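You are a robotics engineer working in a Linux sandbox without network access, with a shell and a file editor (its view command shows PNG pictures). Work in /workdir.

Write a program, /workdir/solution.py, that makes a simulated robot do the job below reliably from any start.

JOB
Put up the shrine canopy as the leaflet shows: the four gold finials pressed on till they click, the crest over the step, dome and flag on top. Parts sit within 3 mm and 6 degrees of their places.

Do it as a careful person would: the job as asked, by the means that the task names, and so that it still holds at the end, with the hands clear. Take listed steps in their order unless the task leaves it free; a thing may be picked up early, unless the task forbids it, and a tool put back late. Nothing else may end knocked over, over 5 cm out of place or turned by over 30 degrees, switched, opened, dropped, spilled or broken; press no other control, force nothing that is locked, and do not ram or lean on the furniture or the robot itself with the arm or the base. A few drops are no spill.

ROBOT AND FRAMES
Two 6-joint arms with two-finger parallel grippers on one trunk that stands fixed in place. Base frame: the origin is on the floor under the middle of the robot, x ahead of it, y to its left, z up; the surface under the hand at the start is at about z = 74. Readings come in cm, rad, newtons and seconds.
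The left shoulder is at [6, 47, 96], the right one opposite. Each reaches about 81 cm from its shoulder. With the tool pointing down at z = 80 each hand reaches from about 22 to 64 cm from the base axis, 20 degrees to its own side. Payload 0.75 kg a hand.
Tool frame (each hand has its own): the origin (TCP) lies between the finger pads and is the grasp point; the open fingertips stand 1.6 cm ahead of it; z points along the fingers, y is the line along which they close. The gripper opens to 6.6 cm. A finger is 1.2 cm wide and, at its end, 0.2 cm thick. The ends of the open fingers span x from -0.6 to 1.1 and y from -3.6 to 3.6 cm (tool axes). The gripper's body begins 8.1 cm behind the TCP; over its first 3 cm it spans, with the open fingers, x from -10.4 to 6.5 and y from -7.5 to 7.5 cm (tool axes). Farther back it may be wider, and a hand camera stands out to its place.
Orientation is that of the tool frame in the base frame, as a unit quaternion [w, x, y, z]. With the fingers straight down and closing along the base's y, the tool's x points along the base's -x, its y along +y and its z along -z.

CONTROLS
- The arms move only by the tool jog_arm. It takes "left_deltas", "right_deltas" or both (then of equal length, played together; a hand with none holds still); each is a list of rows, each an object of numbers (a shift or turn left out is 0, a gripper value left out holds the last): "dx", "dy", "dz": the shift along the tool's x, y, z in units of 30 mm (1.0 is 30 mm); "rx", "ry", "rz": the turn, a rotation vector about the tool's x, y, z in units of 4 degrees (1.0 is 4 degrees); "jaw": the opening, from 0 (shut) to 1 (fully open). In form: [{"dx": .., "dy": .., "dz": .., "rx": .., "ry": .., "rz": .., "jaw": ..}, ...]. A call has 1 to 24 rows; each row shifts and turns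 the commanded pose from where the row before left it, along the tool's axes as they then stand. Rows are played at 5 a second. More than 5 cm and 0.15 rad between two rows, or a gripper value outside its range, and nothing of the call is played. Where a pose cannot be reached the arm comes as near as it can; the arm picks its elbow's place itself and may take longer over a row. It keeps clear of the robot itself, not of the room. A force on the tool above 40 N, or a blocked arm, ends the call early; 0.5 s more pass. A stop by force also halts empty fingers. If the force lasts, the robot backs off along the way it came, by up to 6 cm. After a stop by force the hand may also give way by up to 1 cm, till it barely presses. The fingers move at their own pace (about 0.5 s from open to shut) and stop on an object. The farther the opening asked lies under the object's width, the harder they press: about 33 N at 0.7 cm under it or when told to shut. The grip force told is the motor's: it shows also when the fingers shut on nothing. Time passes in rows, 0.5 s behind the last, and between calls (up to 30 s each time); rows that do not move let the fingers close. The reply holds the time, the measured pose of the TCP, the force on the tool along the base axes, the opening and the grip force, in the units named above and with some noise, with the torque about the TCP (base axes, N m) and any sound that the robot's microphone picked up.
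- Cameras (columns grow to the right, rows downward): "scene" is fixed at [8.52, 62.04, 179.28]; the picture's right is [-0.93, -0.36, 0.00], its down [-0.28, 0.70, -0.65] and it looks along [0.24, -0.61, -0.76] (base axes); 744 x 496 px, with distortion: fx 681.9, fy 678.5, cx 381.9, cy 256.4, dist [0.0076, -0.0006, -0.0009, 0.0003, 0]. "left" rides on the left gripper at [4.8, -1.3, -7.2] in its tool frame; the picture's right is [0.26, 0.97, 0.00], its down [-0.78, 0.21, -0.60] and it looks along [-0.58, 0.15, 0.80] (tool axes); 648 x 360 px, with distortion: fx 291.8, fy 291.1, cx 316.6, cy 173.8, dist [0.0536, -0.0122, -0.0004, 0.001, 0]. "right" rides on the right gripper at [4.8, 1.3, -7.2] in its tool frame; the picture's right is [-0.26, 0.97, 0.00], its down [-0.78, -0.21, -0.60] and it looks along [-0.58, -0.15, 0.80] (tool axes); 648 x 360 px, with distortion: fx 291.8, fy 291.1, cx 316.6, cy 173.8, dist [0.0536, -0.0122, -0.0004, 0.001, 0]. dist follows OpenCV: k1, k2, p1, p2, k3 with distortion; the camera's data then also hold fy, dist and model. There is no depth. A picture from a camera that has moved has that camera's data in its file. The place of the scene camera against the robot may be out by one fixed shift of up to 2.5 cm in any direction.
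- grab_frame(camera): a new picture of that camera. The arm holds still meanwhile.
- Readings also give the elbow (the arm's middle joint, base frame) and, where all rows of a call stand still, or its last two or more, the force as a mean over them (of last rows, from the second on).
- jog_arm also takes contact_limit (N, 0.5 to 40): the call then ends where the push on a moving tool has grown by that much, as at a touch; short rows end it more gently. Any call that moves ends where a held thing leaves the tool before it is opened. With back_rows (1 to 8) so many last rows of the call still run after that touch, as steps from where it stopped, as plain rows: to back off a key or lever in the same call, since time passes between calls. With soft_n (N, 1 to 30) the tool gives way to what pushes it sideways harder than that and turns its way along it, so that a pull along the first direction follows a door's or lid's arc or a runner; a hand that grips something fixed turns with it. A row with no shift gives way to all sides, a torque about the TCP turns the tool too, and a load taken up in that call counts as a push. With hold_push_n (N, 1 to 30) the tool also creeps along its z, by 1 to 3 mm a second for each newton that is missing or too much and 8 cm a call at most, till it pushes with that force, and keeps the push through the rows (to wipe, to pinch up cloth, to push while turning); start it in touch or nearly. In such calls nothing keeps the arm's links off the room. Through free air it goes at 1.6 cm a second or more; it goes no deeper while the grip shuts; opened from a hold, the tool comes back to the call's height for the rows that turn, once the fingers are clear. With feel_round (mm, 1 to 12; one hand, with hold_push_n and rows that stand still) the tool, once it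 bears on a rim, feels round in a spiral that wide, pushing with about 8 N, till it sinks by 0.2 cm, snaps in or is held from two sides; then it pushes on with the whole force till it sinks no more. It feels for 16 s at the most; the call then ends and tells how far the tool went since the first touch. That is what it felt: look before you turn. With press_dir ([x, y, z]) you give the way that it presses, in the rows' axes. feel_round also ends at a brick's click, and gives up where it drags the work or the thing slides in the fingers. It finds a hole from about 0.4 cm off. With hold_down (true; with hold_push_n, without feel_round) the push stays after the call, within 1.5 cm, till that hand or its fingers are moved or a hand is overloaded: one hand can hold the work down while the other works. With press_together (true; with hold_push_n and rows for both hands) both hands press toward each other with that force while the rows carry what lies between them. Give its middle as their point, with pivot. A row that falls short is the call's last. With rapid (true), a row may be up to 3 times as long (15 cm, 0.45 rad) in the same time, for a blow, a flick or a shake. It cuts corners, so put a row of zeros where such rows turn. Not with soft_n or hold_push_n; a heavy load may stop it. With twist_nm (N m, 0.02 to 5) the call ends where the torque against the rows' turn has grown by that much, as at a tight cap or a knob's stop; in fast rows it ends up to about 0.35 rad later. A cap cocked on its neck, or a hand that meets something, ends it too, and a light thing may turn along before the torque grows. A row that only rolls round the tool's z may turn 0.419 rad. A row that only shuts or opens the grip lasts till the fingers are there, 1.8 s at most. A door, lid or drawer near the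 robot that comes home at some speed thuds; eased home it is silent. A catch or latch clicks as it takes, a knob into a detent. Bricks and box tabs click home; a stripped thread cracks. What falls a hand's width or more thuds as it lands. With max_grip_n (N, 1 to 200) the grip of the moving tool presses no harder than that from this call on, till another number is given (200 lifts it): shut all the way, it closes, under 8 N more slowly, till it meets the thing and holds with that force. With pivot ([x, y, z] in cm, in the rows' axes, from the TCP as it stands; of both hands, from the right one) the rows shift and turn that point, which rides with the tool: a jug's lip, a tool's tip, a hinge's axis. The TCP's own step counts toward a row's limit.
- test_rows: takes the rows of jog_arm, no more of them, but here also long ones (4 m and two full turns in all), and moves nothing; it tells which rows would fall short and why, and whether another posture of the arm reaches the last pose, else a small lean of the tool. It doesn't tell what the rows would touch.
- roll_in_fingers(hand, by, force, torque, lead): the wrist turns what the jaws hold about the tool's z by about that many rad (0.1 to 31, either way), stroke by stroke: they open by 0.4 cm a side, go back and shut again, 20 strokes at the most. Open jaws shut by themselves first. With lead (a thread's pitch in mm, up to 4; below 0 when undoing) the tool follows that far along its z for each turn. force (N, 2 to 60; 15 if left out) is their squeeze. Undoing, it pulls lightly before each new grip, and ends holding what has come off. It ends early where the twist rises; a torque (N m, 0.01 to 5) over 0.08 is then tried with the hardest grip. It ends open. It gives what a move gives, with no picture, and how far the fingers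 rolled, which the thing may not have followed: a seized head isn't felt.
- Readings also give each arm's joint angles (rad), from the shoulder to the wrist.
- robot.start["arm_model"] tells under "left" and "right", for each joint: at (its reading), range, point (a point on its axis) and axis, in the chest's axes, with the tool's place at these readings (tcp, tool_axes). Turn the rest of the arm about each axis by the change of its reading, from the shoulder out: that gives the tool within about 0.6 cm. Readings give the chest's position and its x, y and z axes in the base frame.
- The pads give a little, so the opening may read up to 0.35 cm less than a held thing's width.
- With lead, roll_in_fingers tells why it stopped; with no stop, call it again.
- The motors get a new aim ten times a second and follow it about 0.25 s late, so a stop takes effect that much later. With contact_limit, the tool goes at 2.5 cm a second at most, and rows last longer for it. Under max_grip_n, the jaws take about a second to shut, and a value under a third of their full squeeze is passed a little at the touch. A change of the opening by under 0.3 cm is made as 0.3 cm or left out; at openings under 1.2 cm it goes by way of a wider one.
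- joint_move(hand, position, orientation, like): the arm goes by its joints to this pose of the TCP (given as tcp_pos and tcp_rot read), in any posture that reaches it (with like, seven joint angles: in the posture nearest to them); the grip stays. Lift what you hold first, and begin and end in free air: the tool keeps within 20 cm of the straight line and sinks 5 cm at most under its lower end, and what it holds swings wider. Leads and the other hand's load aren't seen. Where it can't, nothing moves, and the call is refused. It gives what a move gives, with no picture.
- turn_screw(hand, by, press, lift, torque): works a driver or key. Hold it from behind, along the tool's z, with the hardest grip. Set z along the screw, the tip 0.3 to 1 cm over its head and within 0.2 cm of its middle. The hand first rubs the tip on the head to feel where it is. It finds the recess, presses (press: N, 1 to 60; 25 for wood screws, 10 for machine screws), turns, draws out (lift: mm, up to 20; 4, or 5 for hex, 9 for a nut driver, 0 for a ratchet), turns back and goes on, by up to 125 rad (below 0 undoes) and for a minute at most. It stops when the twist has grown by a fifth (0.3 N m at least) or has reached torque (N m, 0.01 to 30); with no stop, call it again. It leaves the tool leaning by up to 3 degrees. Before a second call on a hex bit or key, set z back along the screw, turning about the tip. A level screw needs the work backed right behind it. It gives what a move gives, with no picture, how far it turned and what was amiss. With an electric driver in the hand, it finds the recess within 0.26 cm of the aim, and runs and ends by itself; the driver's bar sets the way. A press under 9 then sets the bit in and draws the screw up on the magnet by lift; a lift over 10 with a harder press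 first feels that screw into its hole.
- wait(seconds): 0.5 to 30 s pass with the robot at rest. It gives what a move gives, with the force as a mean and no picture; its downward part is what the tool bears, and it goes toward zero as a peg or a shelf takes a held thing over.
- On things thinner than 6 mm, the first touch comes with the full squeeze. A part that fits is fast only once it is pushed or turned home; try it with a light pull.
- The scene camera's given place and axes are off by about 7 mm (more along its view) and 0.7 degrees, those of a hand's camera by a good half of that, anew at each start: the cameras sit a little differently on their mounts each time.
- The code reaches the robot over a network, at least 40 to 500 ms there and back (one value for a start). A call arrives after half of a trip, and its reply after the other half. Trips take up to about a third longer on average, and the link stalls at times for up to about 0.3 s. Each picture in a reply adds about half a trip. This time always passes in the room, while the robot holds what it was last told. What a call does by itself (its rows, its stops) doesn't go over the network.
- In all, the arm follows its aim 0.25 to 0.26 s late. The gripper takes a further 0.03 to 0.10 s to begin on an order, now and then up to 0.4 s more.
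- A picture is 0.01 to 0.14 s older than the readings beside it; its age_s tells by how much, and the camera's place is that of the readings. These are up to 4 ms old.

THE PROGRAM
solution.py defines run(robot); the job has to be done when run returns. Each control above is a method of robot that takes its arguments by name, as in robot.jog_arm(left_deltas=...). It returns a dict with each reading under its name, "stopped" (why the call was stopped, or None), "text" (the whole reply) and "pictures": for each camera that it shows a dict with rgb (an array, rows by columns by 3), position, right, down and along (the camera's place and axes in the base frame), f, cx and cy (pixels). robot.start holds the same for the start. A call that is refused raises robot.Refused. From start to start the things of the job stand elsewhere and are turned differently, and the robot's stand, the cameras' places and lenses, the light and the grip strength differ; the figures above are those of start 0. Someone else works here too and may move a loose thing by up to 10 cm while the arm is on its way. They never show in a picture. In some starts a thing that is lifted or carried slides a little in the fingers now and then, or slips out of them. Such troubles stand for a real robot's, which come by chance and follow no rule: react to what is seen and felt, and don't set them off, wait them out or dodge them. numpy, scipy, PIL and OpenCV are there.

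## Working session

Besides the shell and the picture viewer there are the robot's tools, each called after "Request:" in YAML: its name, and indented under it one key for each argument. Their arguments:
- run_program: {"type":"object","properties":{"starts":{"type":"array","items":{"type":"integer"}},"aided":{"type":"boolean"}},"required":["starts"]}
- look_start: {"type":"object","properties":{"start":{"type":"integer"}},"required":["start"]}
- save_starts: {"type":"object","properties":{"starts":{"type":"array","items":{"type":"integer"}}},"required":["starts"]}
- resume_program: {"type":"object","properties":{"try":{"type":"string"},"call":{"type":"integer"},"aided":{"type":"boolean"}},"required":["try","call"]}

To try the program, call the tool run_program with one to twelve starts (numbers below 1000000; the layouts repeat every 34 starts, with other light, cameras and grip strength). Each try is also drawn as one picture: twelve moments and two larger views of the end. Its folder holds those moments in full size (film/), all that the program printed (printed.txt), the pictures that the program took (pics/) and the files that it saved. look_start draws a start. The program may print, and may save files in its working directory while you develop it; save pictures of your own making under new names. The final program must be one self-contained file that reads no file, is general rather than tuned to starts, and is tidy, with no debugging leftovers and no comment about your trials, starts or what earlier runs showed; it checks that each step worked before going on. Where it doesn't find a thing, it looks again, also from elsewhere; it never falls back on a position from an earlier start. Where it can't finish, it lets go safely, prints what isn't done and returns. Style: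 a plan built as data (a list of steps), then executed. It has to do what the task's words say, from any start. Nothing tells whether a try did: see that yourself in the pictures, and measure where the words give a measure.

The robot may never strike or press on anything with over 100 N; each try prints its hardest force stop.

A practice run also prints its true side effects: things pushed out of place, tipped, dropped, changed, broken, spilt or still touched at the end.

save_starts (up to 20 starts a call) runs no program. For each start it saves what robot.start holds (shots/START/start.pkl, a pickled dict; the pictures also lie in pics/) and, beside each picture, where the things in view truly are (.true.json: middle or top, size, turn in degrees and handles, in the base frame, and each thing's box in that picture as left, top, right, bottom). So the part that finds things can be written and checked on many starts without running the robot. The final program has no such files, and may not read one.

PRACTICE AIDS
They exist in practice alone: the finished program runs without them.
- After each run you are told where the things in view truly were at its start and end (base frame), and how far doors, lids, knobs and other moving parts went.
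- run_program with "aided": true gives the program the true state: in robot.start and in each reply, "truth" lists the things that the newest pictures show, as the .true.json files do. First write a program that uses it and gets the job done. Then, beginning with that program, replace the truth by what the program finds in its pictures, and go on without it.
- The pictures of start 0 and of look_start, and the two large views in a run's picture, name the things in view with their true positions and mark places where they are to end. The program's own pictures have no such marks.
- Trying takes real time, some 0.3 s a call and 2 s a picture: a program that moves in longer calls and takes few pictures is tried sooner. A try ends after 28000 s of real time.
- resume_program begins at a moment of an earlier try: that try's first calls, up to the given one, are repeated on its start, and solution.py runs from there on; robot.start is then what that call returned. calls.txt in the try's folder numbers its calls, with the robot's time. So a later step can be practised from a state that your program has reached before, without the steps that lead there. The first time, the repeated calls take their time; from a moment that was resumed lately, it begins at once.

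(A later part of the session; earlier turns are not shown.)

```bash
cd /workdir && cat src/30_vision.py src/40_world.py src/45_finding.py
```

```text
# ---------------------------------------------------------------- pictures

def colour_table():
    """For each RGB value (32 levels a channel), how well it fits each colour class."""
    levels = (np.indices((32, 32, 32)).reshape(3, -1).T * 8 + 4).astype(np.float32) / 255
    hue, sat, val = cv2.cvtColor(levels[None], cv2.COLOR_RGB2HSV)[0].T

    def above(value, edge, soft):
        return np.clip((value - edge) / soft + 0.5, 0, 1)

    def hues(low, high, soft=6):
        off = np.abs((hue - (low + high) / 2 + 180) % 360 - 180)
        return above(-off, (low - high) / 2, soft)

    table = np.ones((11, len(hue)), np.float32)
    table[RED] = hues(-22, 13) * above(sat, 0.16, 0.1) * above(val, 0.33, 0.15)
    table[ORANGE] = hues(12, 36) * above(sat, 0.5, 0.15) * above(val, 0.45, 0.15)
    table[YELLOW] = hues(33, 68) * above(sat, 0.3, 0.15) * above(val, 0.25, 0.1)
    table[GREEN] = hues(80, 170, 15) * above(sat, 0.14, 0.1) * above(val, 0.1, 0.06)
    table[BLUE] = hues(200, 255, 15) * above(sat, 0.25, 0.15) * above(val, 0.14, 0.08)
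    table[WOOD] = hues(13, 38) * above(sat, 0.2, 0.1) * above(-sat, -0.66, 0.1) * above(val, 0.2, 0.1)
    table[WHITE] = above(-sat, -0.24, 0.12) * above(val, 0.36, 0.1)
    table[DARK] = above(-val, -0.62, 0.2)
    table[ROBOT] = above(-val, -0.33, 0.1) * above(-sat * val, -0.09, 0.05)
    table[GLARE] = above(val, 0.86, 0.1) * above(-sat, -0.45, 0.2)
    return table


COLOUR_TABLE = colour_table()


def colour_code(rgb):
    level = np.minimum(rgb, 255).astype(np.int32) >> 3
    return level[..., 0] << 10 | level[..., 1] << 5 | level[..., 2]


class Lens:
    """Projection of a hand camera, and its given place in the tool frame."""

    def __init__(self, picture, tool):
        self.focal = np.array([picture["f"], picture.get("fy", picture["f"])])
        self.centre = np.array([picture["cx"], picture["cy"]])
        self.dist = np.array(picture.get("dist", np.zeros(5)), float)
        self.size = np.array(picture["rgb"].shape[1::-1])
        self.mount = inv(tool) @ camera_pose(picture)

    def project(self, points):
        flat = np.clip(points[..., :2] / np.maximum(points[..., 2:], 1e-3), -1.6, 1.6)
        x, y = flat[..., 0], flat[..., 1]
        r2, (k1, k2, p1, p2) = x * x + y * y, self.dist[:4]
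        gain = 1 + k1 * r2 + k2 * r2 * r2 + 2 * p1 * y + 2 * p2 * x
        return np.stack([x * gain + p2 * r2, y * gain + p1 * r2], -1) * self.focal + self.centre

    def rays(self, pixels):
        """Directions, scaled to a depth of 1."""
        rays = np.c_[(pixels - self.centre) / self.focal, np.ones(len(pixels))]
        for _ in range(4):
            rays[:, :2] += (pixels - self.project(rays)) / self.focal
        return rays

    def inside(self, pixels, border=4):
        return ((pixels > border) & (pixels < self.size - 1 - border)).all(-1)


def camera_pose(picture):
    left, _, right = np.linalg.svd(np.array([picture["right"], picture["down"], picture["along"]], float).T)
    pose = shift(picture["position"])
    pose[:3, :3] = left @ right
    return pose


class View:
    """A picture, with its colour cast taken out by the grey that it shows."""

    def __init__(self, hand, lens, rgb):
        self.hand, self.lens = hand, lens
        some = rgb[::4, ::4].reshape(-1, 3).astype(np.float32)
        top, low = some.max(1), some.min(1)
        grey = some[(top - low < 0.24 * top) & (low > 80) & (top < 235)]
        gain = np.ones(3, np.float32)
        if len(grey) > 300:
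            gain = np.median(grey.mean(1, keepdims=True) / grey, axis=0)
        self.image = rgb.astype(np.float32) * gain
        half = cv2.resize(self.image, None, fx=0.5, fy=0.5, interpolation=cv2.INTER_AREA)
        self.colours = COLOUR_TABLE.T[colour_code(half)]
        self.colours[..., WHITE] *= half.max(2) / 255
        self.colours[..., DARK] = 1 - half.max(2) / 255
        self.colours[..., ROBOT] = 0
        self.blurred = cache(lambda blur: cv2.GaussianBlur(self.colours, (0, 0), blur / 2))

    def sample(self, pixels):
        return cv2.remap(self.image, pixels.astype(np.float32), None, cv2.INTER_LINEAR,
                         borderMode=cv2.BORDER_REPLICATE)

    def search(self, pixels, normals, sides, moves, count):
        """Seek the draw of unit normals, each moving the edge points, that suits their colours best."""
        _, sizes, ways = np.linalg.svd(moves.reshape(2 * len(moves), -1), full_matrices=False)
        sizes, ways = sizes[:8] / np.sqrt(len(moves)) + 1e-6, ways[:8]
        moves, best, reach = moves @ ways.T, np.zeros(len(ways)), sizes[0]
        while True:
            blur = 7.0 if reach > 16 else 3.5 if reach > 5 else 1.8
            draws = best + np.vstack([0 * best, RNG.normal(size=(count, len(best))) * np.minimum(1, reach / sizes)])
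            places, score = pixels + np.tensordot(draws, moves, (1, 2)), 0
            for sign in (-1, 1):
                cells = np.clip(places + sign * blur * normals, 0, self.lens.size - 1).astype(np.int32) // 2
                at = (cells[..., 1] * self.colours.shape[1] + cells[..., 0]) * len(COLOUR_TABLE)
                score += sign * (self.blurred(blur).take(at + sides[:, 1]) - self.blurred(blur).take(at + sides[:, 0])).mean(1)
            pick = (score - 0.003 * (draws ** 2).sum(1)).argmax()
            best, reach = draws[pick], reach / 2
            if reach < 1.5:
                return best @ ways, score[pick]

    def find_edges(self, pixels, normals, sides, reach):
        """Offsets along the normals to edges between the expected colours; NaN if none."""
        steps = np.arange(-2 * int(reach.max() + 4), 2 * int(reach.max() + 4) + 1) / 2
        line = pixels[:, None] + steps[:, None] * normals[:, None]
        along = normals[:, None, ::-1] * (0.8, -0.8)
        profile = (self.sample(line - along) + self.sample(line) + self.sample(line + along)) / 3
        codes, offsets = colour_code(profile), steps[4:-4]
        contrast = norm(profile[:, 6:-2] - profile[:, 2:-6], axis=2)
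        fit = np.ones(contrast.shape, np.float32)
        for colour, here, there in ((sides[:, :1], codes[:, :-8], codes[:, 8:]),
                                    (sides[:, 1:], codes[:, 8:], codes[:, :-8])):
            fit *= np.maximum(COLOUR_TABLE[np.where(colour == ROBOT, ANY, colour), here],
                              0.35 * COLOUR_TABLE[GLARE, here] * (colour != DARK))
            fit *= 1 - np.isin(colour, (RED, YELLOW, GREEN, BLUE)) * 0.8 * COLOUR_TABLE[colour, there]
            fit *= 1 - np.isin(colour, (ANY, WHITE)) * COLOUR_TABLE[ROBOT, here]
        nearness = np.exp(-0.5 * (offsets / reach[:, None]) ** 2) * (np.abs(offsets) <= reach[:, None])
        best, rows = (contrast * fit * nearness).argmax(1), np.arange(len(pixels))
        window = profile[rows[:, None], best[:, None] + np.arange(9)]
        step = window[:, -1] - window[:, 0]
        share = ((window - window[:, :1]) * step[:, None]).sum(2) / ((step * step).sum(1, keepdims=True) + 1e-6)
        fine = 1.75 - 0.5 * share[:, 1:-1].sum(1)
        good = (contrast[rows, best] > 10) & (fit[rows, best] > 0.15) & (np.abs(fine) < 1.0)
        return np.where(good, offsets[best] + fine, np.nan)


class Scene:
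    """Placed shapes, pooled for ray casts from the origin or, as hulls, for distance tests."""

    def __init__(self, placed, hulls=False):
        planes, balls = [], []
        for shape, pose in placed:
            own = shape.hulls if hulls else shape.planes
            normals = own[..., :3] @ pose[:3, :3].T
            planes.append(np.dstack([normals, own[..., 3] + normals @ pose[:3, 3]]))
            balls.append(np.c_[apply(pose, shape.balls[:, :3]), shape.balls[:, 3]])
        self.planes, self.balls = np.vstack(planes).astype(np.float32), np.vstack(balls).astype(np.float32)
        self.colours = np.concatenate([shape.colours for shape, _ in placed])
        self.solid = np.concatenate([shape.solid for shape, _ in placed])
        self.owners = np.concatenate([np.full(len(shape.colours), k) for k, (shape, _) in enumerate(placed)])

    def cast(self, rays):
        """For each ray: its multiple at the first hit, the colour there and whose it is."""
        rays = rays.astype(np.float32)
        gap = (self.balls[:, :3] ** 2).sum(1) - self.balls[:, 3] ** 2
        ray, piece = np.nonzero(unit(rays) @ self.balls[:, :3].T >= np.where(gap > 0, np.sqrt(np.abs(gap)), -1e3))
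        planes = self.planes[piece]
        slope = np.einsum("pfk,pk->pf", planes[..., :3], rays[ray]) + 1e-12
        cross = planes[..., 3] / slope
        enter, leave = np.where(slope < 0, cross, -np.inf).max(1), np.where(slope > 0, cross, np.inf).min(1)
        hits = np.nonzero((enter < leave) & (enter > 0))[0]
        hits = hits[np.argsort(-enter[hits])]
        depth, colour, owner = np.full(len(rays), np.inf), np.zeros(len(rays), int), np.full(len(rays), -1)
        depth[ray[hits]], colour[ray[hits]] = enter[hits], self.colours[piece[hits]]
        owner[ray[hits]] = self.owners[piece[hits]]
        return depth, colour, owner

    def room(self, balls, limit=3.0):
        """Least distance from each set of balls (..., n, 4) to the shapes, up to a limit."""
        flat = balls.reshape(-1, 4).astype(np.float32)
        out = np.full(len(flat), limit, np.float32)
        low, high = flat[:, :3].min(0), flat[:, :3].max(0)
        apart = norm(self.balls[:, :3] - np.clip(self.balls[:, :3], low, high), axis=1)
        for owner in np.unique(self.owners[self.solid & (apart < self.balls[:, 3] + flat[:, 3].max() + limit)]):
            mine = np.nonzero(self.solid & (self.owners == owner))[0]
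            middle = self.balls[mine, :3].mean(0)
            extent = (norm(self.balls[mine, :3] - middle, axis=1) + self.balls[mine, 3]).max()
            near = np.nonzero(norm(flat[:, :3] - middle, axis=1) < extent + flat[:, 3] + limit)[0]
            some = flat[near]
            for k in mine:
                close = np.nonzero(((some[:, :3] - self.balls[k, :3]) ** 2).sum(1)
                                   < (some[:, 3] + self.balls[k, 3] + limit) ** 2)[0]
                beyond = self.planes[k, :, :3] @ some[close, :3].T - self.planes[k, :, 3:]
                out[near[close]] = np.minimum(out[near[close]], beyond.max(0, initial=-np.inf) - some[close, 3])
        return out.reshape(balls.shape[:-1]).min(-1)


@dataclass
class Edges:
    """Edge points that a picture should show, in the frames of their things."""
    owners: np.ndarray
    points: np.ndarray
    tangents: np.ndarray
    sides: np.ndarray

    def drawn(self, lens, placed):
        """Their pixels, their normals there, and how a twist of its thing moves each."""
        poses = np.array([pose for _, pose in placed])[self.owners]
        rot = poses[:, :3, :3]
        points = np.einsum("nij,nj->ni", rot, self.points) + poses[:, :3, 3]
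        normals = edge_normals(lens, points, np.einsum("nij,nj->ni", rot, self.tangents))
        pixels = lens.project(points)
        slope = np.stack([lens.project(points + 0.01 * rot[:, :, k]) - pixels for k in range(3)], 2) / 0.01
        return pixels, normals, np.dstack([slope, np.cross(self.points[:, None], slope)])


def edge_normals(lens, points, tangents):
    along = unit(lens.project(points + 0.01 * tangents) - lens.project(points))
    return along[:, ::-1] * (1, -1)


def visible_edges(lens, placed, tracked):
    """Edges of the first `tracked` shapes, which are placed in the camera's frame."""
    found = []
    for k, (shape, pose) in enumerate(placed[:tracked]):
        planes = shape.planes.reshape(-1, 4)
        front = (planes[:, :3] @ inv(pose)[:3, 3] > planes[:, 3])[shape.faces]
        keep = np.where(shape.smooth, front[:, 0] != front[:, 1], front.any(1))
        points, tangents = shape.points[keep], shape.tangents[keep]
        found.append(np.c_[np.full(len(points), k), points, tangents, apply(pose, points), tangents @ pose[:3, :3].T])
    found = np.vstack(found)
    found = found[(found[:, 9] > 2) & lens.inside(lens.project(found[:, 7:10]))]
    scene = Scene(placed)
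    found = found[(1 - scene.cast(found[:, 7:10])[0]) * found[:, 9] < 0.06]
    cells = (lens.project(found[:, 7:10]) // 3).astype(int) @ (1, 1000)
    found = found[np.unique(cells, return_index=True)[1]]
    normals = edge_normals(lens, found[:, 7:10], found[:, 10:13]) / lens.focal
    rays = (found[:, 7:10] / found[:, 9:10])[:, None] + np.c_[normals, np.zeros(len(found))][:, None] * np.array(
        [-2.4, -0.6, 0.6, 2.4])[:, None]
    depth, colour, owner = (a.reshape(-1, 4) for a in scene.cast(rays.reshape(-1, 3)))
    own = owner == found[:, :1]
    keep = (colour[:, 0] == colour[:, 1]) & (colour[:, 2] == colour[:, 3]) & (own[:, 0] == own[:, 1]) & (own[:, 2] == own[:, 3])
    keep &= (colour[:, 1] != colour[:, 2]) & (own & (colour != ANY)).any(1)
    keep &= ~(~own & (depth < found[:, 9:10] - 1.0)).any(1)
    return Edges(found[keep, 0].astype(int), found[keep, 1:4], found[keep, 4:7], colour[keep, 1:3])


# ---------------------------------------------------------------- the model of the table

def spread(xy, z, lean, yaw):
    """Standard deviations of a pose; the two angles are in degrees."""
    return np.array([xy, xy, z, lean * DEG, lean * DEG, yaw * DEG])


JOINT_SPREAD = np.array([1.0, 1.0, 1.2, 2.0, 2.5, 2.5]) * DEG
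MOUNT_SPREAD = spread(0.35, 0.35, 0.35, 0.35)
WOBBLE_SPREAD = spread(0.07, 0.07, 0.12, 0.12)
MODEL_SPREAD = spread(0.012, 0.015, 0.1, 0.1)
SEATED = spread(0.04, 0.03, 0.5, 0.6)
PUSHED = spread(1.5, 0.01, 0.01, 6)
SLID = np.array([0.5, 0.05, 0.6, 2 * DEG, 9 * DEG, 2 * DEG])
NOWHERE = shift(0, 0, -1000)


@dataclass(eq=False)
class Thing:
    """A body in the model. Its pose is relative to its parent: a thing, a hand or None.

    A part that is known to sit in its place in the shrine has that place as its seat.
    """
    name: str
    pose: np.ndarray
    parent: object
    index: int
    seat: np.ndarray = None
    last_seen: np.ndarray = None

    @property
    def shape(self):
        return SHAPES[self.name]

    @property
    def state(self):
        return slice(self.index, self.index + 6)

    @property
    def root(self):
        return self.parent.root if isinstance(self.parent, Thing) else self

    @property
    def lost(self):
        return self.root.pose[2, 3] < -500


class World:
    """Kalman filter over the arms' errors and the poses of all things.

    An arm's errors are its joint offsets, its camera's mount, and a small wobble of the
    tool that holds only near the posture in which it was measured.
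    """

    def __init__(self, start):
        self.joints, self.gap = {}, {}
        self.read(start)
        self.lens = {h: Lens(start["pictures"][h], forward(h, self.joints[h])) for h in HANDS}
        self.errors = {h: np.zeros((3, 6)) for h in HANDS}
        self.measured_at = dict(self.joints)
        self.cov = np.diag(np.tile(np.r_[JOINT_SPREAD, MOUNT_SPREAD, WOBBLE_SPREAD], 2) ** 2)
        self.things = []
        for name, parts in KIT.items():
< truncated lines 302-355 >
..., point=(0, 0, 0)):
        """Standard deviations, in the thing's axes, of one of its points against another frame."""
        matrix = adjoint(inv(self.pose(thing) @ shift(point))) @ (self.motion(thing) - self.motion(other))
        return np.sqrt(np.diag(matrix @ self.cov @ matrix.T))

    def named(self, name):
        return next(thing for thing in self.things if thing.name == name)

    def trays_x(self):
        return np.mean([self.named(name).pose[0, 3] for name in BOARDS[:2]])

    def blind(self):
        return any(self.named(name).lost for name in BOARDS)

    def family(self, frame):
        """A thing, or what a hand holds, with all that stands on it."""
        members = [frame] if isinstance(frame, Thing) else []
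        return members + [m for thing in self.things if thing.parent == frame for m in self.family(thing)]

    def robot_shapes(self, hand):
        tool, half = self.tool(hand), self.gap[hand] / 2
        return [(FINGERS[0], tool @ shift(0, half, 0)), (FINGERS[1], tool @ shift(0, -half, 0)), (PALM, tool),
                (ARM, links(hand, self.joints[hand] + self.errors[hand][0])[3])]

    def placed(self, things):
        return [(thing.shape, self.pose(thing)) for thing in things if not thing.lost]

    # -- changes

    def add(self, name, pose, parent):
        thing = Thing(name, pose, parent, len(self.cov))
        self.cov = np.pad(self.cov, (0, 6))
        self.things.append(thing)
        self.put(thing, pose, parent, SEATED)
        return thing

    def lose(self, thing):
        thing.last_seen = self.pose(thing)[:2, 3]
        self.put(thing, NOWHERE, None, SEATED)

    def put(self, thing, pose, parent, sigma):
        """Give the thing a new pose, and forget the old one."""
        thing.pose, thing.parent, thing.seat = pose, parent, None
        self.cov[thing.state] = self.cov[:, thing.state] = 0
        self.loosen(thing, sigma)

    def loosen(self, thing, sigma):
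        """The thing may have moved by so much in its parent's axes; in a hand, about the TCP."""
        matrix = adjoint(inv(thing.pose) @ shift(thing.pose[:3, 3] * (thing.parent not in HANDS)))
        self.cov[thing.state, thing.state] += matrix @ np.diag(sigma ** 2) @ matrix.T

    def settle_wobble(self):
        for k, hand in enumerate(HANDS):
            kept, part = self.wobble_kept(hand), slice(18 * k + 12, 18 * k + 18)
            self.errors[hand][2] *= kept
            self.cov[part] *= kept
            self.cov[:, part] *= kept
            self.cov[part, part] += np.diag((1.01 - kept ** 2) * WOBBLE_SPREAD ** 2)
            self.measured_at[hand] = self.joints[hand]

    def snapshot(self):
        return {h: e.copy() for h, e in self.errors.items()}, {t: t.pose for t in self.things}, self.cov.copy()

    def restore(self, snapshot, change=None):
        errors, poses, cov = snapshot
        self.cov = cov.copy()
        change = np.zeros(len(cov)) if change is None else change
        for k, hand in enumerate(HANDS):
            self.errors[hand] = errors[hand] + change[18 * k:18 * k + 18].reshape(3, 6)
        for thing, pose in poses.items():
            thing.pose = pose @ from_twist(change[thing.state])

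    # -- measuring

    def in_camera(self, hand, things):
        """The things, and after them the robot, as shapes in the camera's frame."""
        back = inv(self.camera(hand))
        placed = self.placed(things) + self.robot_shapes(hand)[:2] + self.robot_shapes(OTHER[hand])
        return [(shape, back @ pose) for shape, pose in placed]

    def in_sight(self, hand):
        """The things that a camera may see, and how each moves against it with the state."""
        camera, at = self.camera(hand), 18 * HANDS.index(hand)
        middles = [apply(inv(camera) @ self.pose(t), [t.shape.middle])[0] for t in self.things]
        things = [t for t, m in zip(self.things, middles)
                  if not t.lost and (m[2] * np.array([1.2, 0.7]) + 1.6 * t.shape.radius > np.abs(m[:2])).all()]
        eye = self.motion(hand)
        eye[:, at + 6:at + 12] = adjoint(camera)
        return things, [adjoint(inv(self.pose(t))) @ (self.motion(t) - eye) for t in things]

    def update(self, view):
        """Fit the model to a fresh picture. What has moved on the table or in a hand is sought nearby."""
        self.settle_wobble()
        prior = self.snapshot()
        seen = self.fit_most(view)
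        for thing in self.things:
            matched, expected = self.tally(seen, thing)
            if not isinstance(thing.parent, Thing) and expected >= 12 and matched < 0.65 * expected:
                fitted = self.snapshot()
                self.restore(prior)
                self.loosen(thing, SLID if thing.parent else PUSHED)
                loose, again = self.snapshot(), self.fit_most(view)
                better, of = self.tally(again, thing)
                if better > max(matched + 0.2 * expected, 0.6 * of, 14):
                    prior, seen = loose, again
                else:
                    self.restore(fitted)
        return seen

    def tally(self, seen, thing):
        return np.sum([seen.get(member, (0, 0)) for member in self.family(thing)], 0)

    def fit_most(self, view):
        """Fit, leaving out what doesn't match; returns (edge points matched, expected) for each thing."""
        prior, left_out = self.snapshot(), {}
        for _ in range(3):
            self.restore(prior)
            seen = self.fit(view, prior, left_out)
            wrong = {t: n for t, n in seen.items() if n[1] >= 8 and n[0] < 0.3 * n[1]}
            if not wrong:
                break
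            left_out.update(wrong)
        return {**seen, **left_out}

    def align(self, view, things, maps, left_out):
        """A first change of the state, by colours alone, where edges may be far from their places."""
        placed = self.in_camera(view.hand, things)
        edges = visible_edges(view.lens, placed, len(things))
        pixels, normals, moves = edges.drawn(view.lens, placed)
        values, vectors = np.linalg.eigh(self.cov)
        root = vectors * np.sqrt(np.abs(values))
        moves = moves @ (np.array(maps) @ root)[edges.owners]
        counted = np.array([thing not in left_out for thing in things])[edges.owners]
        unsure = np.nonzero(counted & (norm(moves, axis=(1, 2)) > 3))[0]
        if len(unsure) < 10:
            return np.zeros(len(root))
        some = unsure[::1 + len(unsure) // 250]
        return root @ view.search(pixels[some], normals[some], edges.sides[some], moves[some], 700)[0]

    def fit(self, view, prior, left_out):
        """Iterated Kalman update from the edges in a picture."""
        lens, cov = view.lens, prior[2]
        things, maps = self.in_sight(view.hand)
        if not things:
            return {}
        change, seen, drawn, limit = self.align(view, things, maps, left_out), {}, None, 9.0
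        self.restore(prior, change)
        while True:
            placed = self.in_camera(view.hand, things)
            where = lens.project(apply(np.array([pose for _, pose in placed]), [(0, 0, 0), (0, 0, 5), (4, 0, 0)]))
            if drawn is None or np.abs(where - drawn)[:len(things)].max() > 2.5:
                edges, drawn = visible_edges(lens, placed, len(things)), where
            if not len(edges.owners):
                return seen
            pixels, normals, moves = edges.drawn(lens, placed)
            rows = np.einsum("ni,nij->nj", normals, moves)
            doubts = np.array([m @ cov @ m.T for m in maps])[edges.owners]
            reach = np.minimum(2 + 2.5 * np.sqrt(np.abs(np.einsum("ni,nij,nj->n", rows, doubts, rows))), limit)
            offsets = view.find_edges(pixels, normals, edges.sides, reach)
            found, offsets = np.isfinite(offsets), np.nan_to_num(offsets)
            groups = [(k, np.nonzero(edges.owners == k)[0]) for k, t in enumerate(things) if t not in left_out]
            misses, before = offsets.copy(), change
            for scale in (2.0, 4.0, 5.0):
                weights = found / (np.maximum(0.5, reach / scale) ** 2 + misses ** 2)
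                info, pull = np.zeros_like(cov), np.zeros(len(cov))
                for k, mine in groups:
                    own = rows[mine].T * weights[mine] @ rows[mine]
                    soften = maps[k].T @ inv(np.eye(6) + own * MODEL_SPREAD ** 2)
                    info += soften @ own @ maps[k]
                    pull += soften @ (rows[mine].T @ (weights * offsets)[mine] + own @ maps[k] @ before)
                after = np.linalg.solve(np.eye(len(cov)) + cov @ info, cov)
                change = after @ pull
                steps = np.array([m @ (change - before) for m in maps])
                misses = offsets - (rows * steps[edges.owners]).sum(1)
            self.restore(prior, change)
            self.cov = (after + after.T) / 2
            seen = {things[k]: (int((found & (np.abs(misses) < 1.2))[mine].sum()), len(mine)) for k, mine in groups}
            if limit <= 2.5:
                return seen
            limit = max(2.5, 0.62 * reach.max())

    def foresee(self, hand, joints, thing, other, point):
        """The doubt that would be left after a picture from another posture."""
        kept, now, measured_at = self.snapshot(), self.joints[hand], dict(self.measured_at)
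        self.joints[hand] = joints - self.errors[hand][0]
        self.settle_wobble()
        things, maps = self.in_sight(hand)
        if thing in things:
            placed, info = self.in_camera(hand, things), np.zeros_like(self.cov)
            edges = visible_edges(self.lens[hand], placed, len(things))
            rows = np.einsum("ni,nij->nj", *edges.drawn(self.lens[hand], placed)[1:])
            for k, matrix in enumerate(maps):
                own = rows[edges.owners == k].T @ rows[edges.owners == k]
                info += matrix.T @ inv(np.eye(6) + own * MODEL_SPREAD ** 2) @ own @ matrix
            self.cov = np.linalg.solve(np.eye(len(info)) + self.cov @ info, self.cov)
        doubt = self.doubt(thing, other, point)
        self.joints[hand], self.measured_at = now, measured_at
        self.restore(kept)
        return doubt


# ---------------------------------------------------------------- finding things

# The colour by which a thing is first spotted, and the tilts (degrees) at which it can rest.
KEY_COLOUR = {"parts tray": WOOD, "roof tray": WOOD, "plinth": RED, "roof": RED, "screen": BLUE, "railing": WHITE,
              "crest": YELLOW, "pillar": GREEN, "finial": YELLOW, "dome": YELLOW, "flag": ORANGE}
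TILTS = {"screen": (90, -90), "railing": (90, 0), "crest": (90, -90, 0), "pillar": (90, 0), "finial": (90, 0),
         "dome": (0, 123), "flag": (96, -96, 0)}


def resting_poses(name):
    """Ways to rest on a surface, with the key colour over the origin; and the height of that colour."""
    shape = SHAPES[name]
    for tilt in TILTS.get(name, (0,)):
        pose = turn(0, tilt * DEG)
        middle = apply(pose, shape.balls[shape.colours == KEY_COLOUR[name], :3])
        middle = middle[middle[:, 2] > middle[:, 2].mean() - 0.5].mean(0)
        lowest = apply(pose, shape.corners)[:, 2].min()
        step = 360 if name in TURNED and tilt == 0 else 20
        yield turn(2, np.arange(0, 360, step) * DEG) @ shift(-middle[0], -middle[1], -lowest) @ pose, middle[2] - lowest


def seeds(world, view, thing, height):
    """Places on the table or a board with much of the thing's key colour that nothing else explains."""
    key, camera = KEY_COLOUR[thing.name], world.camera(view.hand)
    fit = np.maximum(view.colours[..., key], view.colours[..., YELLOW] * (key == ORANGE))
    cells = np.argwhere(fit > 0.5)
    cells = cells[RNG.permutation(len(cells))[:6000]]
    rays = view.lens.rays(2.0 * cells[:, ::-1] + 0.5)
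    things = [t for t in world.things if not t.lost]
    depth, colour, owner = Scene(world.in_camera(view.hand, things)).cast(rays)
    rays = rays @ camera[:3, :3].T
    on_board = np.isin(owner, [k for k, t in enumerate(things) if t.name in BOARDS + ("roof",)])
    unexplained = (view.colours[cells[:, 0], cells[:, 1], colour] < 0.5) | (colour == WOOD) & (fit[tuple(cells.T)] > 0.9) & (key != WOOD)
    free = (owner < 0) | on_board & unexplained
    floor = np.where(on_board, camera[2, 3] + np.where(on_board, depth, 0) * rays[:, 2], TABLE)
    depth = (floor + height - camera[2, 3]) / np.minimum(rays[:, 2], -1e-3)
    points = np.c_[camera[:2, 3] + depth[:, None] * rays[:, :2], floor]
    low, high = (15, 80) if world.blind() else world.trays_x() + np.array([-28, 25])
    points = points[free & (depth < 75) & (points[:, 0] > low) & (points[:, 0] < high) & (np.abs(points[:, 1]) < 90)][:700]
    apart = norm(points[:, None] - points, axis=2) / (0.8 * thing.shape.radius)
    left = np.ones(len(points), bool)
    for _ in range(4):
        if left.sum() < 5:
            return
        near = left & (apart[(np.exp(-apart ** 2) @ left * left).argmax()] < 1)
        left &= ~near
        yield np.r_[points[near, :2].mean(0), np.median(points[near, 2])]


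def locate(world, view, thing):
    """Try to find a lost thing, with all that stands on it, in a picture that is already fitted."""
    family, back = world.family(thing), inv(world.camera(view.hand))
    members = [(t.shape, inv(thing.pose) @ world.pose(t)) for t in family]
    others = world.in_camera(view.hand, world.things)
    board, guesses = thing.name in BOARDS, []
    sigma = spread(0.25 * thing.shape.radius, 0.02 if board else 0.4, 0.05 if board else 5, 8)
    for poses, height in resting_poses(thing.name):
        for seed, rest in product(seeds(world, view, thing, height), poses):
            pose = shift(seed) @ rest
            placed = [(shape, back @ pose @ own) for shape, own in members]
            edges = visible_edges(view.lens, placed + others, len(placed))
            if len(edges.owners) >= 20:
                pixels, normals, moves = edges.drawn(view.lens, placed)
                about = adjoint(inv(pose) @ shift(seed + (0, 0, height))) * sigma
                moves = moves @ np.array([adjoint(inv(own)) @ about for _, own in members])[edges.owners]
                some = slice(None, None, 1 + len(pixels) // 120)
                draw, score = view.search(pixels[some], normals[some], edges.sides[some], moves[some], 120)
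                guesses.append((score * len(pixels) ** 0.5, pose @ from_twist(about @ draw)))
    before, best, most = world.snapshot(), None, 0
    for _, pose in sorted(guesses, key=lambda guess: -guess[0])[:4]:
        world.put(thing, pose, None, sigma + spread(1.0 * board, 0, 0, 0))
        seen = world.fit(view, world.snapshot(), [t for t in world.things if t not in family])
        matched, expected = world.tally(seen, thing)
        worth = matched - 1.2 * (expected - matched)
        if worth > max(most, 50 if board else 12):
            best, most = world.snapshot(), worth
        world.restore(before)
    if best:
        world.restore(best)
    return most
```

```bash
cd /workdir && cat src/50_room.py src/60_rig.py
```

```text
# ---------------------------------------------------------------- free room and paths

def fill(piece, radius, across, deep, layers):
    """Balls along the faces of a four-sided piece, in layers given as shares of its height."""
    balls = []
    for share in layers:
        low, _, high, _ = piece.lower + share * (piece.upper - piece.lower)
        size = min(radius, 0.55 * (high - low)[:2].min() + 0.05)
        inset = np.minimum(0.85 * size, (high - low) / 2)
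        balls += [[*(low + inset + (high - low - 2 * inset) * (x, y, 0)), size]
                  for x, y in product(np.linspace(0, 1, across), np.linspace(0, 1, deep))]
    return np.array(balls)


FINGER_BALLS = np.vstack([fill(FINGER[0], 1.4, 3, 1, (0.03, 0.14, 0.27, 0.44, 0.65, 0.9)), fill(FINGER[1], 1.4, 3, 1, (0.45,))])
PALM_BALLS = np.vstack([fill(piece, *grid) for piece, grid in zip(PALM.pieces, (
    (0.7, 4, 7, (0.24, 0.76)), (1.5, 3, 2, (0.25, 0.75)), (2.5, 2, 2, (0.1, 0.35, 0.6, 0.85)), (1.4, 2, 2, (0.5,))))])
ARM_BALLS = np.array([(0, 0, -z, 3.4) for z in range(2, 32, 5)], float)


def carried(balls, pose):
    centres = apply(pose, balls[:, :3])
    return np.concatenate([centres, np.broadcast_to(balls[:, 3:], centres.shape[:-1] + (1,))], -1)


def hand_balls(gap):
    finger = FINGER_BALLS + (0, gap / 2, 0, 0)
    return np.vstack([finger, finger * (1, -1, 1, 1), PALM_BALLS])


def shape_balls(shape):
    cells = np.round(shape.points / max(1.0, shape.radius / 6)).astype(int)
    points = shape.points[np.unique(cells, axis=0, return_index=True)[1]]
    return np.c_[points, np.full(len(points), 0.3)]


def solve(hand, tools, near=None):
    """Joint angles for tool poses, and how awkward they are (infinite if out of reach)."""
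    options, costs = [], []
    for flip in (False, True):
        joints, reach = inverse(hand, tools, flip)
        spare = np.minimum(joints - JOINT_LOW, JOINT_HIGH - joints).min(-1)
        cost = (0.25 * joints[..., 3] ** 2 + 6 * np.maximum(0, 0.5 - np.abs(joints[..., 4])) + 0.05 * joints[..., 5] ** 2
                + 0.05 * np.maximum(0, 7 - reach) ** 2 + 5 * np.maximum(0, 0.25 - spare))
        if near is not None:
            cost = np.abs(joints - near).sum(-1)
        options.append(joints)
        costs.append(np.where((reach > (0.9 if near is None else 0.2)) & (spare > (0.07 if near is None else 0)), cost, np.inf))
    return np.where((costs[0] <= costs[1])[..., None], *options), np.minimum(*costs)


class Room:
    """The free room for one arm, with what it holds, among the table and some shapes."""

    def __init__(self, hand, placed, gap, load=()):
        self.hand, self.scene = hand, Scene(placed, hulls=True)
        self.balls = np.vstack([hand_balls(gap)] + [carried(shape_balls(shape), pose) for shape, pose in load])

    def at(self, joints, limit=2.5):
        frames = links(self.hand, joints)
        balls = np.concatenate([carried(self.balls, frames[-1]), carried(ARM_BALLS, frames[3])], -2)
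        return np.minimum(self.scene.room(balls, limit), (balls[..., 2] - balls[..., 3]).min(-1) - TABLE + 0.25)

    def passes(self, start, goal, margin, ends):
        """Whether the joint-linear move keeps a margin; it may be less close to tight ends."""
        count = int(np.abs(goal - start) @ (45, 45, 35, 15, 22, 10) / 1.6) + 2
        joints = start + np.linspace(0, 1, count)[:, None] * (goal - start)
        need = np.full(count, margin)
        for end, room in ends:
            need = np.minimum(need, room - 0.15 + 0.15 * np.abs(joints - end) @ (15, 15, 12, 5, 7, 3))
        return all((self.at(joints[part]) >= need[part]).all() for part in (slice(2, None, 5), slice(None)) if len(joints[part]))

    def path(self, start, goal):
        """Postures, up to the goal, between which joint-linear moves are free."""
        ends = list(zip((start, goal), self.at(np.array([start, goal]))))
        lifts = shift([(0, 0, 5), (0, 0, 10), (0, 0, 16)])
        nearby = []
        for end in (start, goal):
            tool = forward(self.hand, end)
            inward = shift(unit(SHOULDER[self.hand] - tool[:3, 3]) * (7, 7, 0))
            tools = np.concatenate([lifts @ tool, lifts @ inward @ tool, lifts @ tool @ shift(0, 0, -7)])
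            joints, apart = solve(self.hand, tools, end)
            nearby.append(joints[apart < 2.5])
        share = RNG.uniform(0, 1, (40, 1))
        middle = start + share * (goal - start) + RNG.normal((0, -0.4, -0.1, 0, 0, 0), (0.3, 0.3, 0.3, 0.3, 0.4, 0.5), (40, 6))
        vias = np.clip(np.vstack(nearby + [middle]), JOINT_LOW + 0.05, JOINT_HIGH - 0.05)
        nodes = np.vstack([start, goal, vias[self.at(vias) > 1.2]])
        for margin in (1.8, 0.8):
            lengths = np.abs(nodes[:, None] - nodes) @ (3, 3, 2, 1, 1, 0.5) + 0.5
            free = set()
            for _ in range(150):
                distance, before = dijkstra(np.where(np.isfinite(lengths), lengths, 0), indices=1, return_predecessors=True)
                if np.isinf(distance[0]):
                    break
                route = [0]
                while route[-1] != 1:
                    route.append(before[route[-1]])
                for a, b in zip(route, route[1:]):
                    if (a, b) not in free and not self.passes(nodes[a], nodes[b], margin, ends):
                        lengths[a, b] = lengths[b, a] = np.inf
                        break
                    free.add((a, b))
                else:
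                    return nodes[route[1:]]
        raise NoWay(f"no free way for the {self.hand} arm")


# ---------------------------------------------------------------- moving the arms

DOWN = np.diag([-1.0, 1.0, -1.0, 1.0])
HOME = {hand: inverse(hand, shift(SHOULDER[hand] + (20, 0, 12)) @ DOWN)[0] for hand in HANDS}
BASES = [(Shape(box(-16, 9, -11, 11, -24, -13, ROBOT, "blank") + box(-6, 6, -6, 6, -13, 6, ROBOT, "blank")),
          shift(SHOULDER[hand])) for hand in HANDS] + [(Shape(box(0, 16.5, -47, 47, TABLE, 89.5, ROBOT, "blank")), np.eye(4))]
MASSES = ((1, 0.55 * UPPER_ARM, 0.8), (2, (0, 0, 12), 0.35), (3, (0, 0, -5), 0.45), (5, (0, 0, 8), 0.8))
FULL_GAP = 6.6


def friction_band(hand, joints):
    """Middle and half width of the band, beyond its aim, in which each joint comes to rest."""
    frames, torque = links(hand, joints), np.zeros(6)
    for link, centre, mass in MASSES:
        point = apply(frames[link], [centre])[0]
        for k in range(link + 1):
            torque[k] += np.cross(point - frames[k][:3, 3], (0, 0, -0.0981 * mass)) @ frames[k][:3, JOINT_AXES[k]]
    torque *= MIRROR[hand]
    middle = np.array([0, 2.5, 0, 0, 0, 0]) + torque * (0, 2.9, 1.5, 10, 9, 0)
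    half = np.array([2.1, 8.6, 6.0, 2.5, 3.5, 2.0]) + np.abs(torque) * (0, 1.5, 0, 0, 0, 0)
    return middle / 1000, half / 1000


def rows_between(start, goal):
    """Rows for jog_arm, none of them longer than one of its units."""
    units = np.repeat([3.0, 4 * DEG], 3)
    count = int(norm(to_twist(inv(start) @ goal) / units)) + 1
    poses = [between(start, goal, k / count) for k in range(count + 1)]
    return [dict(zip(("dx", "dy", "dz", "rx", "ry", "rz"), (to_twist(inv(a) @ b) / units).tolist()))
            for a, b in zip(poses, poses[1:])]


class Rig:
    """The robot's controls, in terms of true poses in the model."""

    def __init__(self, robot):
        self.robot, self.world = robot, World(robot.start)
        self.aim, self.reply = dict(self.world.joints), robot.start
        self.backdrop, self.sights = shift(52, 0, TABLE), []

    def call(self, control, **arguments):
        try:
            reply = getattr(self.robot, control)(**arguments)
        except self.robot.Refused as refusal:
            raise Trouble(f"{control} was refused: {refusal}") from None
        self.world.read(reply)
        self.reply = reply
        if reply["stopped"] or "out of reach" in reply["text"]:
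            self.aim = dict(self.world.joints)
            raise Trouble(reply["stopped"] or "an arm fell short of its aim")

    def posture(self, hand):
        return self.world.joints[hand] + self.world.errors[hand][0]

    def held(self, hand):
        return next((thing for thing in self.world.things if thing.parent == hand), None)

    def obstacles(self, without):
        """All that is in the way but the arms and some things."""
        world = self.world
        return (world.placed([t for t in world.things if t not in without]) + BASES + [(BACKDROP, self.backdrop)]
                + [(UNKNOWN, np.eye(4))] * world.blind())

    def room(self, hand):
        world, back = self.world, inv(self.world.tool(hand))
        load = [(shape, back @ pose) for shape, pose in world.placed(world.family(hand))]
        return Room(hand, self.obstacles(world.family(hand)) + world.robot_shapes(OTHER[hand]), world.gap[hand], load)

    def aims(self, hand, postures):
        """Aims that lead through true postures, each after one that takes up the joints' slack."""
        aims, before, aim = [], self.world.joints[hand], self.aim[hand]
        for joints in np.asarray(postures) - self.world.errors[hand][0]:
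            middle, half = friction_band(hand, joints)
            way = np.clip((joints - before) / 0.004, -1, 1)
            lead = way * half - middle + (1 - np.abs(way)) * np.clip(aim - before + middle, -half, half)
            aims.append((before + lead, joints + lead))
            before, aim = joints, joints + lead
        return aims

    def swing(self, hand, aim):
        tool = forward(hand, aim)
        self.call("joint_move", hand=hand, position=tool[:3, 3].tolist(), like=np.insert(aim, 2, 0).tolist(),
                  orientation=np.roll(Rotation.from_matrix(tool[:3, :3]).as_quat(), 1).tolist())
        self.aim[hand] = aim

    def travel(self, hand, goal):
        """Go to a posture on a free path."""
        for posture in self.room(hand).path(self.posture(hand), goal):
            start = self.posture(hand)
            tools = forward(hand, np.array([start, (start + posture) / 2, posture]))[:, :3, 3]
            bulge = tools[1] - (tools[0] + tools[2]) / 2
            parts = 1 + int(max(norm(bulge) / 9, -bulge[2] / 2.5))
            for part in range(1, parts + 1):
                self.swing(hand, self.aims(hand, [start + (posture - start) * part / parts])[0][1])
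        self.rest()

    def park(self, hand):
        if np.abs(self.posture(hand) - HOME[hand]).max() > 0.15:
            self.travel(hand, HOME[hand])

    def rest(self):
        self.call("wait", seconds=0.5)

    def play(self, hand, aims):
        """Jog through aims, and let the arm come to rest."""
        tools = forward(hand, np.array([self.aim[hand], *aims]))
        rows = [row for a, b in zip(tools, tools[1:]) for row in rows_between(a, b)] + [{}]
        for first in range(0, len(rows), 24):
            self.call("jog_arm", **{f"{hand}_deltas": rows[first:first + 24]})
        self.aim[hand] = aims[-1]

    def relax(self, hand):
        """Take all push off the tool, and leave it where it is."""
        joints = self.world.joints[hand]
        self.play(hand, [joints - friction_band(hand, joints)[0]])

    def glide(self, hand, goal, step=1.0, pivot=(0, 0, 0)):
        """Take the tool straight to a pose nearby; a turn is about a point in its frame."""
        now, lever = self.world.tool(hand), shift(pivot)
        twist = to_twist(inv(now @ lever) @ goal @ lever)
        count = int(max(norm(twist[:3]), norm(twist[3:]) * 20) / step) + 1
        model = inv(now) @ forward(hand, self.posture(hand))
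        postures = [self.posture(hand)]
        for share in np.arange(1, count + 1) / count:
            joints, apart = solve(hand, now @ lever @ from_twist(share * twist) @ inv(lever) @ model, postures[-1])
            if apart > 1.2:
                raise Trouble(f"the {hand} arm cannot follow a straight line there")
            postures.append(joints)
        pairs = self.aims(hand, postures[1:])
        self.play(hand, [pairs[0][0]] + [aim for _, aim in pairs])

    def nudge(self, hand, step):
        """Shift the aim without turning it, which disturbs the arm least."""
        count = int(norm(step) / 0.4) + 1
        tools = shift(np.outer(np.arange(1, count + 1) / count, step)) @ forward(hand, self.aim[hand])
        aims, apart = solve(hand, tools, self.aim[hand])
        if apart.max() > 1.2:
            raise Trouble(f"the {hand} arm cannot reach on")
        self.play(hand, aims)

    def jaws(self, hand, gap):
        self.call("jog_arm", **{f"{hand}_deltas": [{"jaw": float(np.clip(gap / FULL_GAP, 0, 1))}, {}]})

    def picture(self, hand):
        world = self.world
        picture = self.robot.grab_frame(camera=hand)["pictures"][hand]
        tool = camera_pose(picture) @ inv(world.lens[hand].mount)
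        world.joints[hand] = world.refine(hand, world.joints[hand], tool)
        return View(hand, world.lens[hand], picture["rgb"])

    def look(self, *hands):
        self.sights = [self.world.update(self.picture(hand)) for hand in hands]

    def shows(self, thing):
        """Whether the last look bears out the thing's pose; None if it doesn't tell."""
        matched, expected = np.sum([self.world.tally(seen, thing) for seen in self.sights], 0)
        if expected < 14 or 0.3 <= matched / expected <= 0.45:
            return None
        return bool(matched > 0.45 * expected)

    def insist(self, *things):
        for thing in things:
            if self.shows(thing) is False:
                raise Astray(thing)
```

```bash
cd /workdir && sed -n 58,120p src/40_world.py
```

```text
        self.lens = {h: Lens(start["pictures"][h], forward(h, self.joints[h])) for h in HANDS}
        self.errors = {h: np.zeros((3, 6)) for h in HANDS}
        self.measured_at = dict(self.joints)
        self.cov = np.diag(np.tile(np.r_[JOINT_SPREAD, MOUNT_SPREAD, WOBBLE_SPREAD], 2) ** 2)
        self.things = []
        for name, parts in KIT.items():
            holder = self.add(name, NOWHERE, None)
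            for part, x, y in parts:
                self.add(part, shift(x, y, TRAY_TOP), holder)

    def read(self, reply):
        """Take over a reply's readings; the tool's pose is read finer than the joints."""
        for hand in HANDS:
            joints = np.delete(reply[f"{hand}_joint angles"], 2)
            tool = shift(reply[f"{hand}_tcp_pos"])
            tool[:3, :3] = Rotation.from_quat(np.roll(reply[f"{hand}_tcp_rot"], -1)).as_matrix()
            self.joints[hand] = self.refine(hand, joints, tool)
            self.gap[hand] = reply[f"{hand}_finger_gap"]

    @staticmethod
    def refine(hand, joints, tool):
        weight = 1 / spread(0.012, 0.012, 0.04, 0.04)
        matrix = np.vstack([jacobian(hand, joints) * weight[:, None], np.eye(6) / 0.0006])
        miss = to_twist(inv(forward(hand, joints)) @ tool) * weight
        return joints + np.linalg.lstsq(matrix, np.r_[miss, np.zeros(6)], rcond=None)[0]

    # -- poses

    def wobble_kept(self, hand):
        return np.exp(-norm(self.joints[hand] - self.measured_at[hand]) / 0.5)

    def tool(self, hand):
        offsets, _, wobble = self.errors[hand]
        return forward(hand, self.joints[hand] + offsets) @ from_twist(wobble * self.wobble_kept(hand))

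    def mount(self, hand):
        return self.lens[hand].mount @ from_twist(self.errors[hand][1])

    def camera(self, hand):
        return self.tool(hand) @ self.mount(hand)

    def pose(self, frame):
        if isinstance(frame, Thing):
            return self.pose(frame.parent) @ frame.pose
        return np.eye(4) if frame is None else self.tool(frame)

    def motion(self, frame):
        """Twist of a thing or tool, in the base frame, for each number of the state."""
        if isinstance(frame, Thing):
            matrix = self.motion(frame.parent)
            matrix[:, frame.state] = adjoint(self.pose(frame))
            return matrix
        matrix = np.zeros((6, len(self.cov)))
        if frame is not None:
            at, outer = 18 * HANDS.index(frame), adjoint(self.tool(frame))
            matrix[:, at:at + 6] = outer @ jacobian(frame, self.joints[frame] + self.errors[frame][0])
            matrix[:, at + 12:at + 18] = outer
        return matrix

    def doubt(self, thing, other, point=(0, 0, 0)):
        """Standard deviations, in the thing's axes, of one of its points against another frame."""
        matrix = adjoint(inv(self.pose(thing) @ shift(point))) @ (self.motion(thing) - self.motion(other))
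        return np.sqrt(np.diag(matrix @ self.cov @ matrix.T))
```

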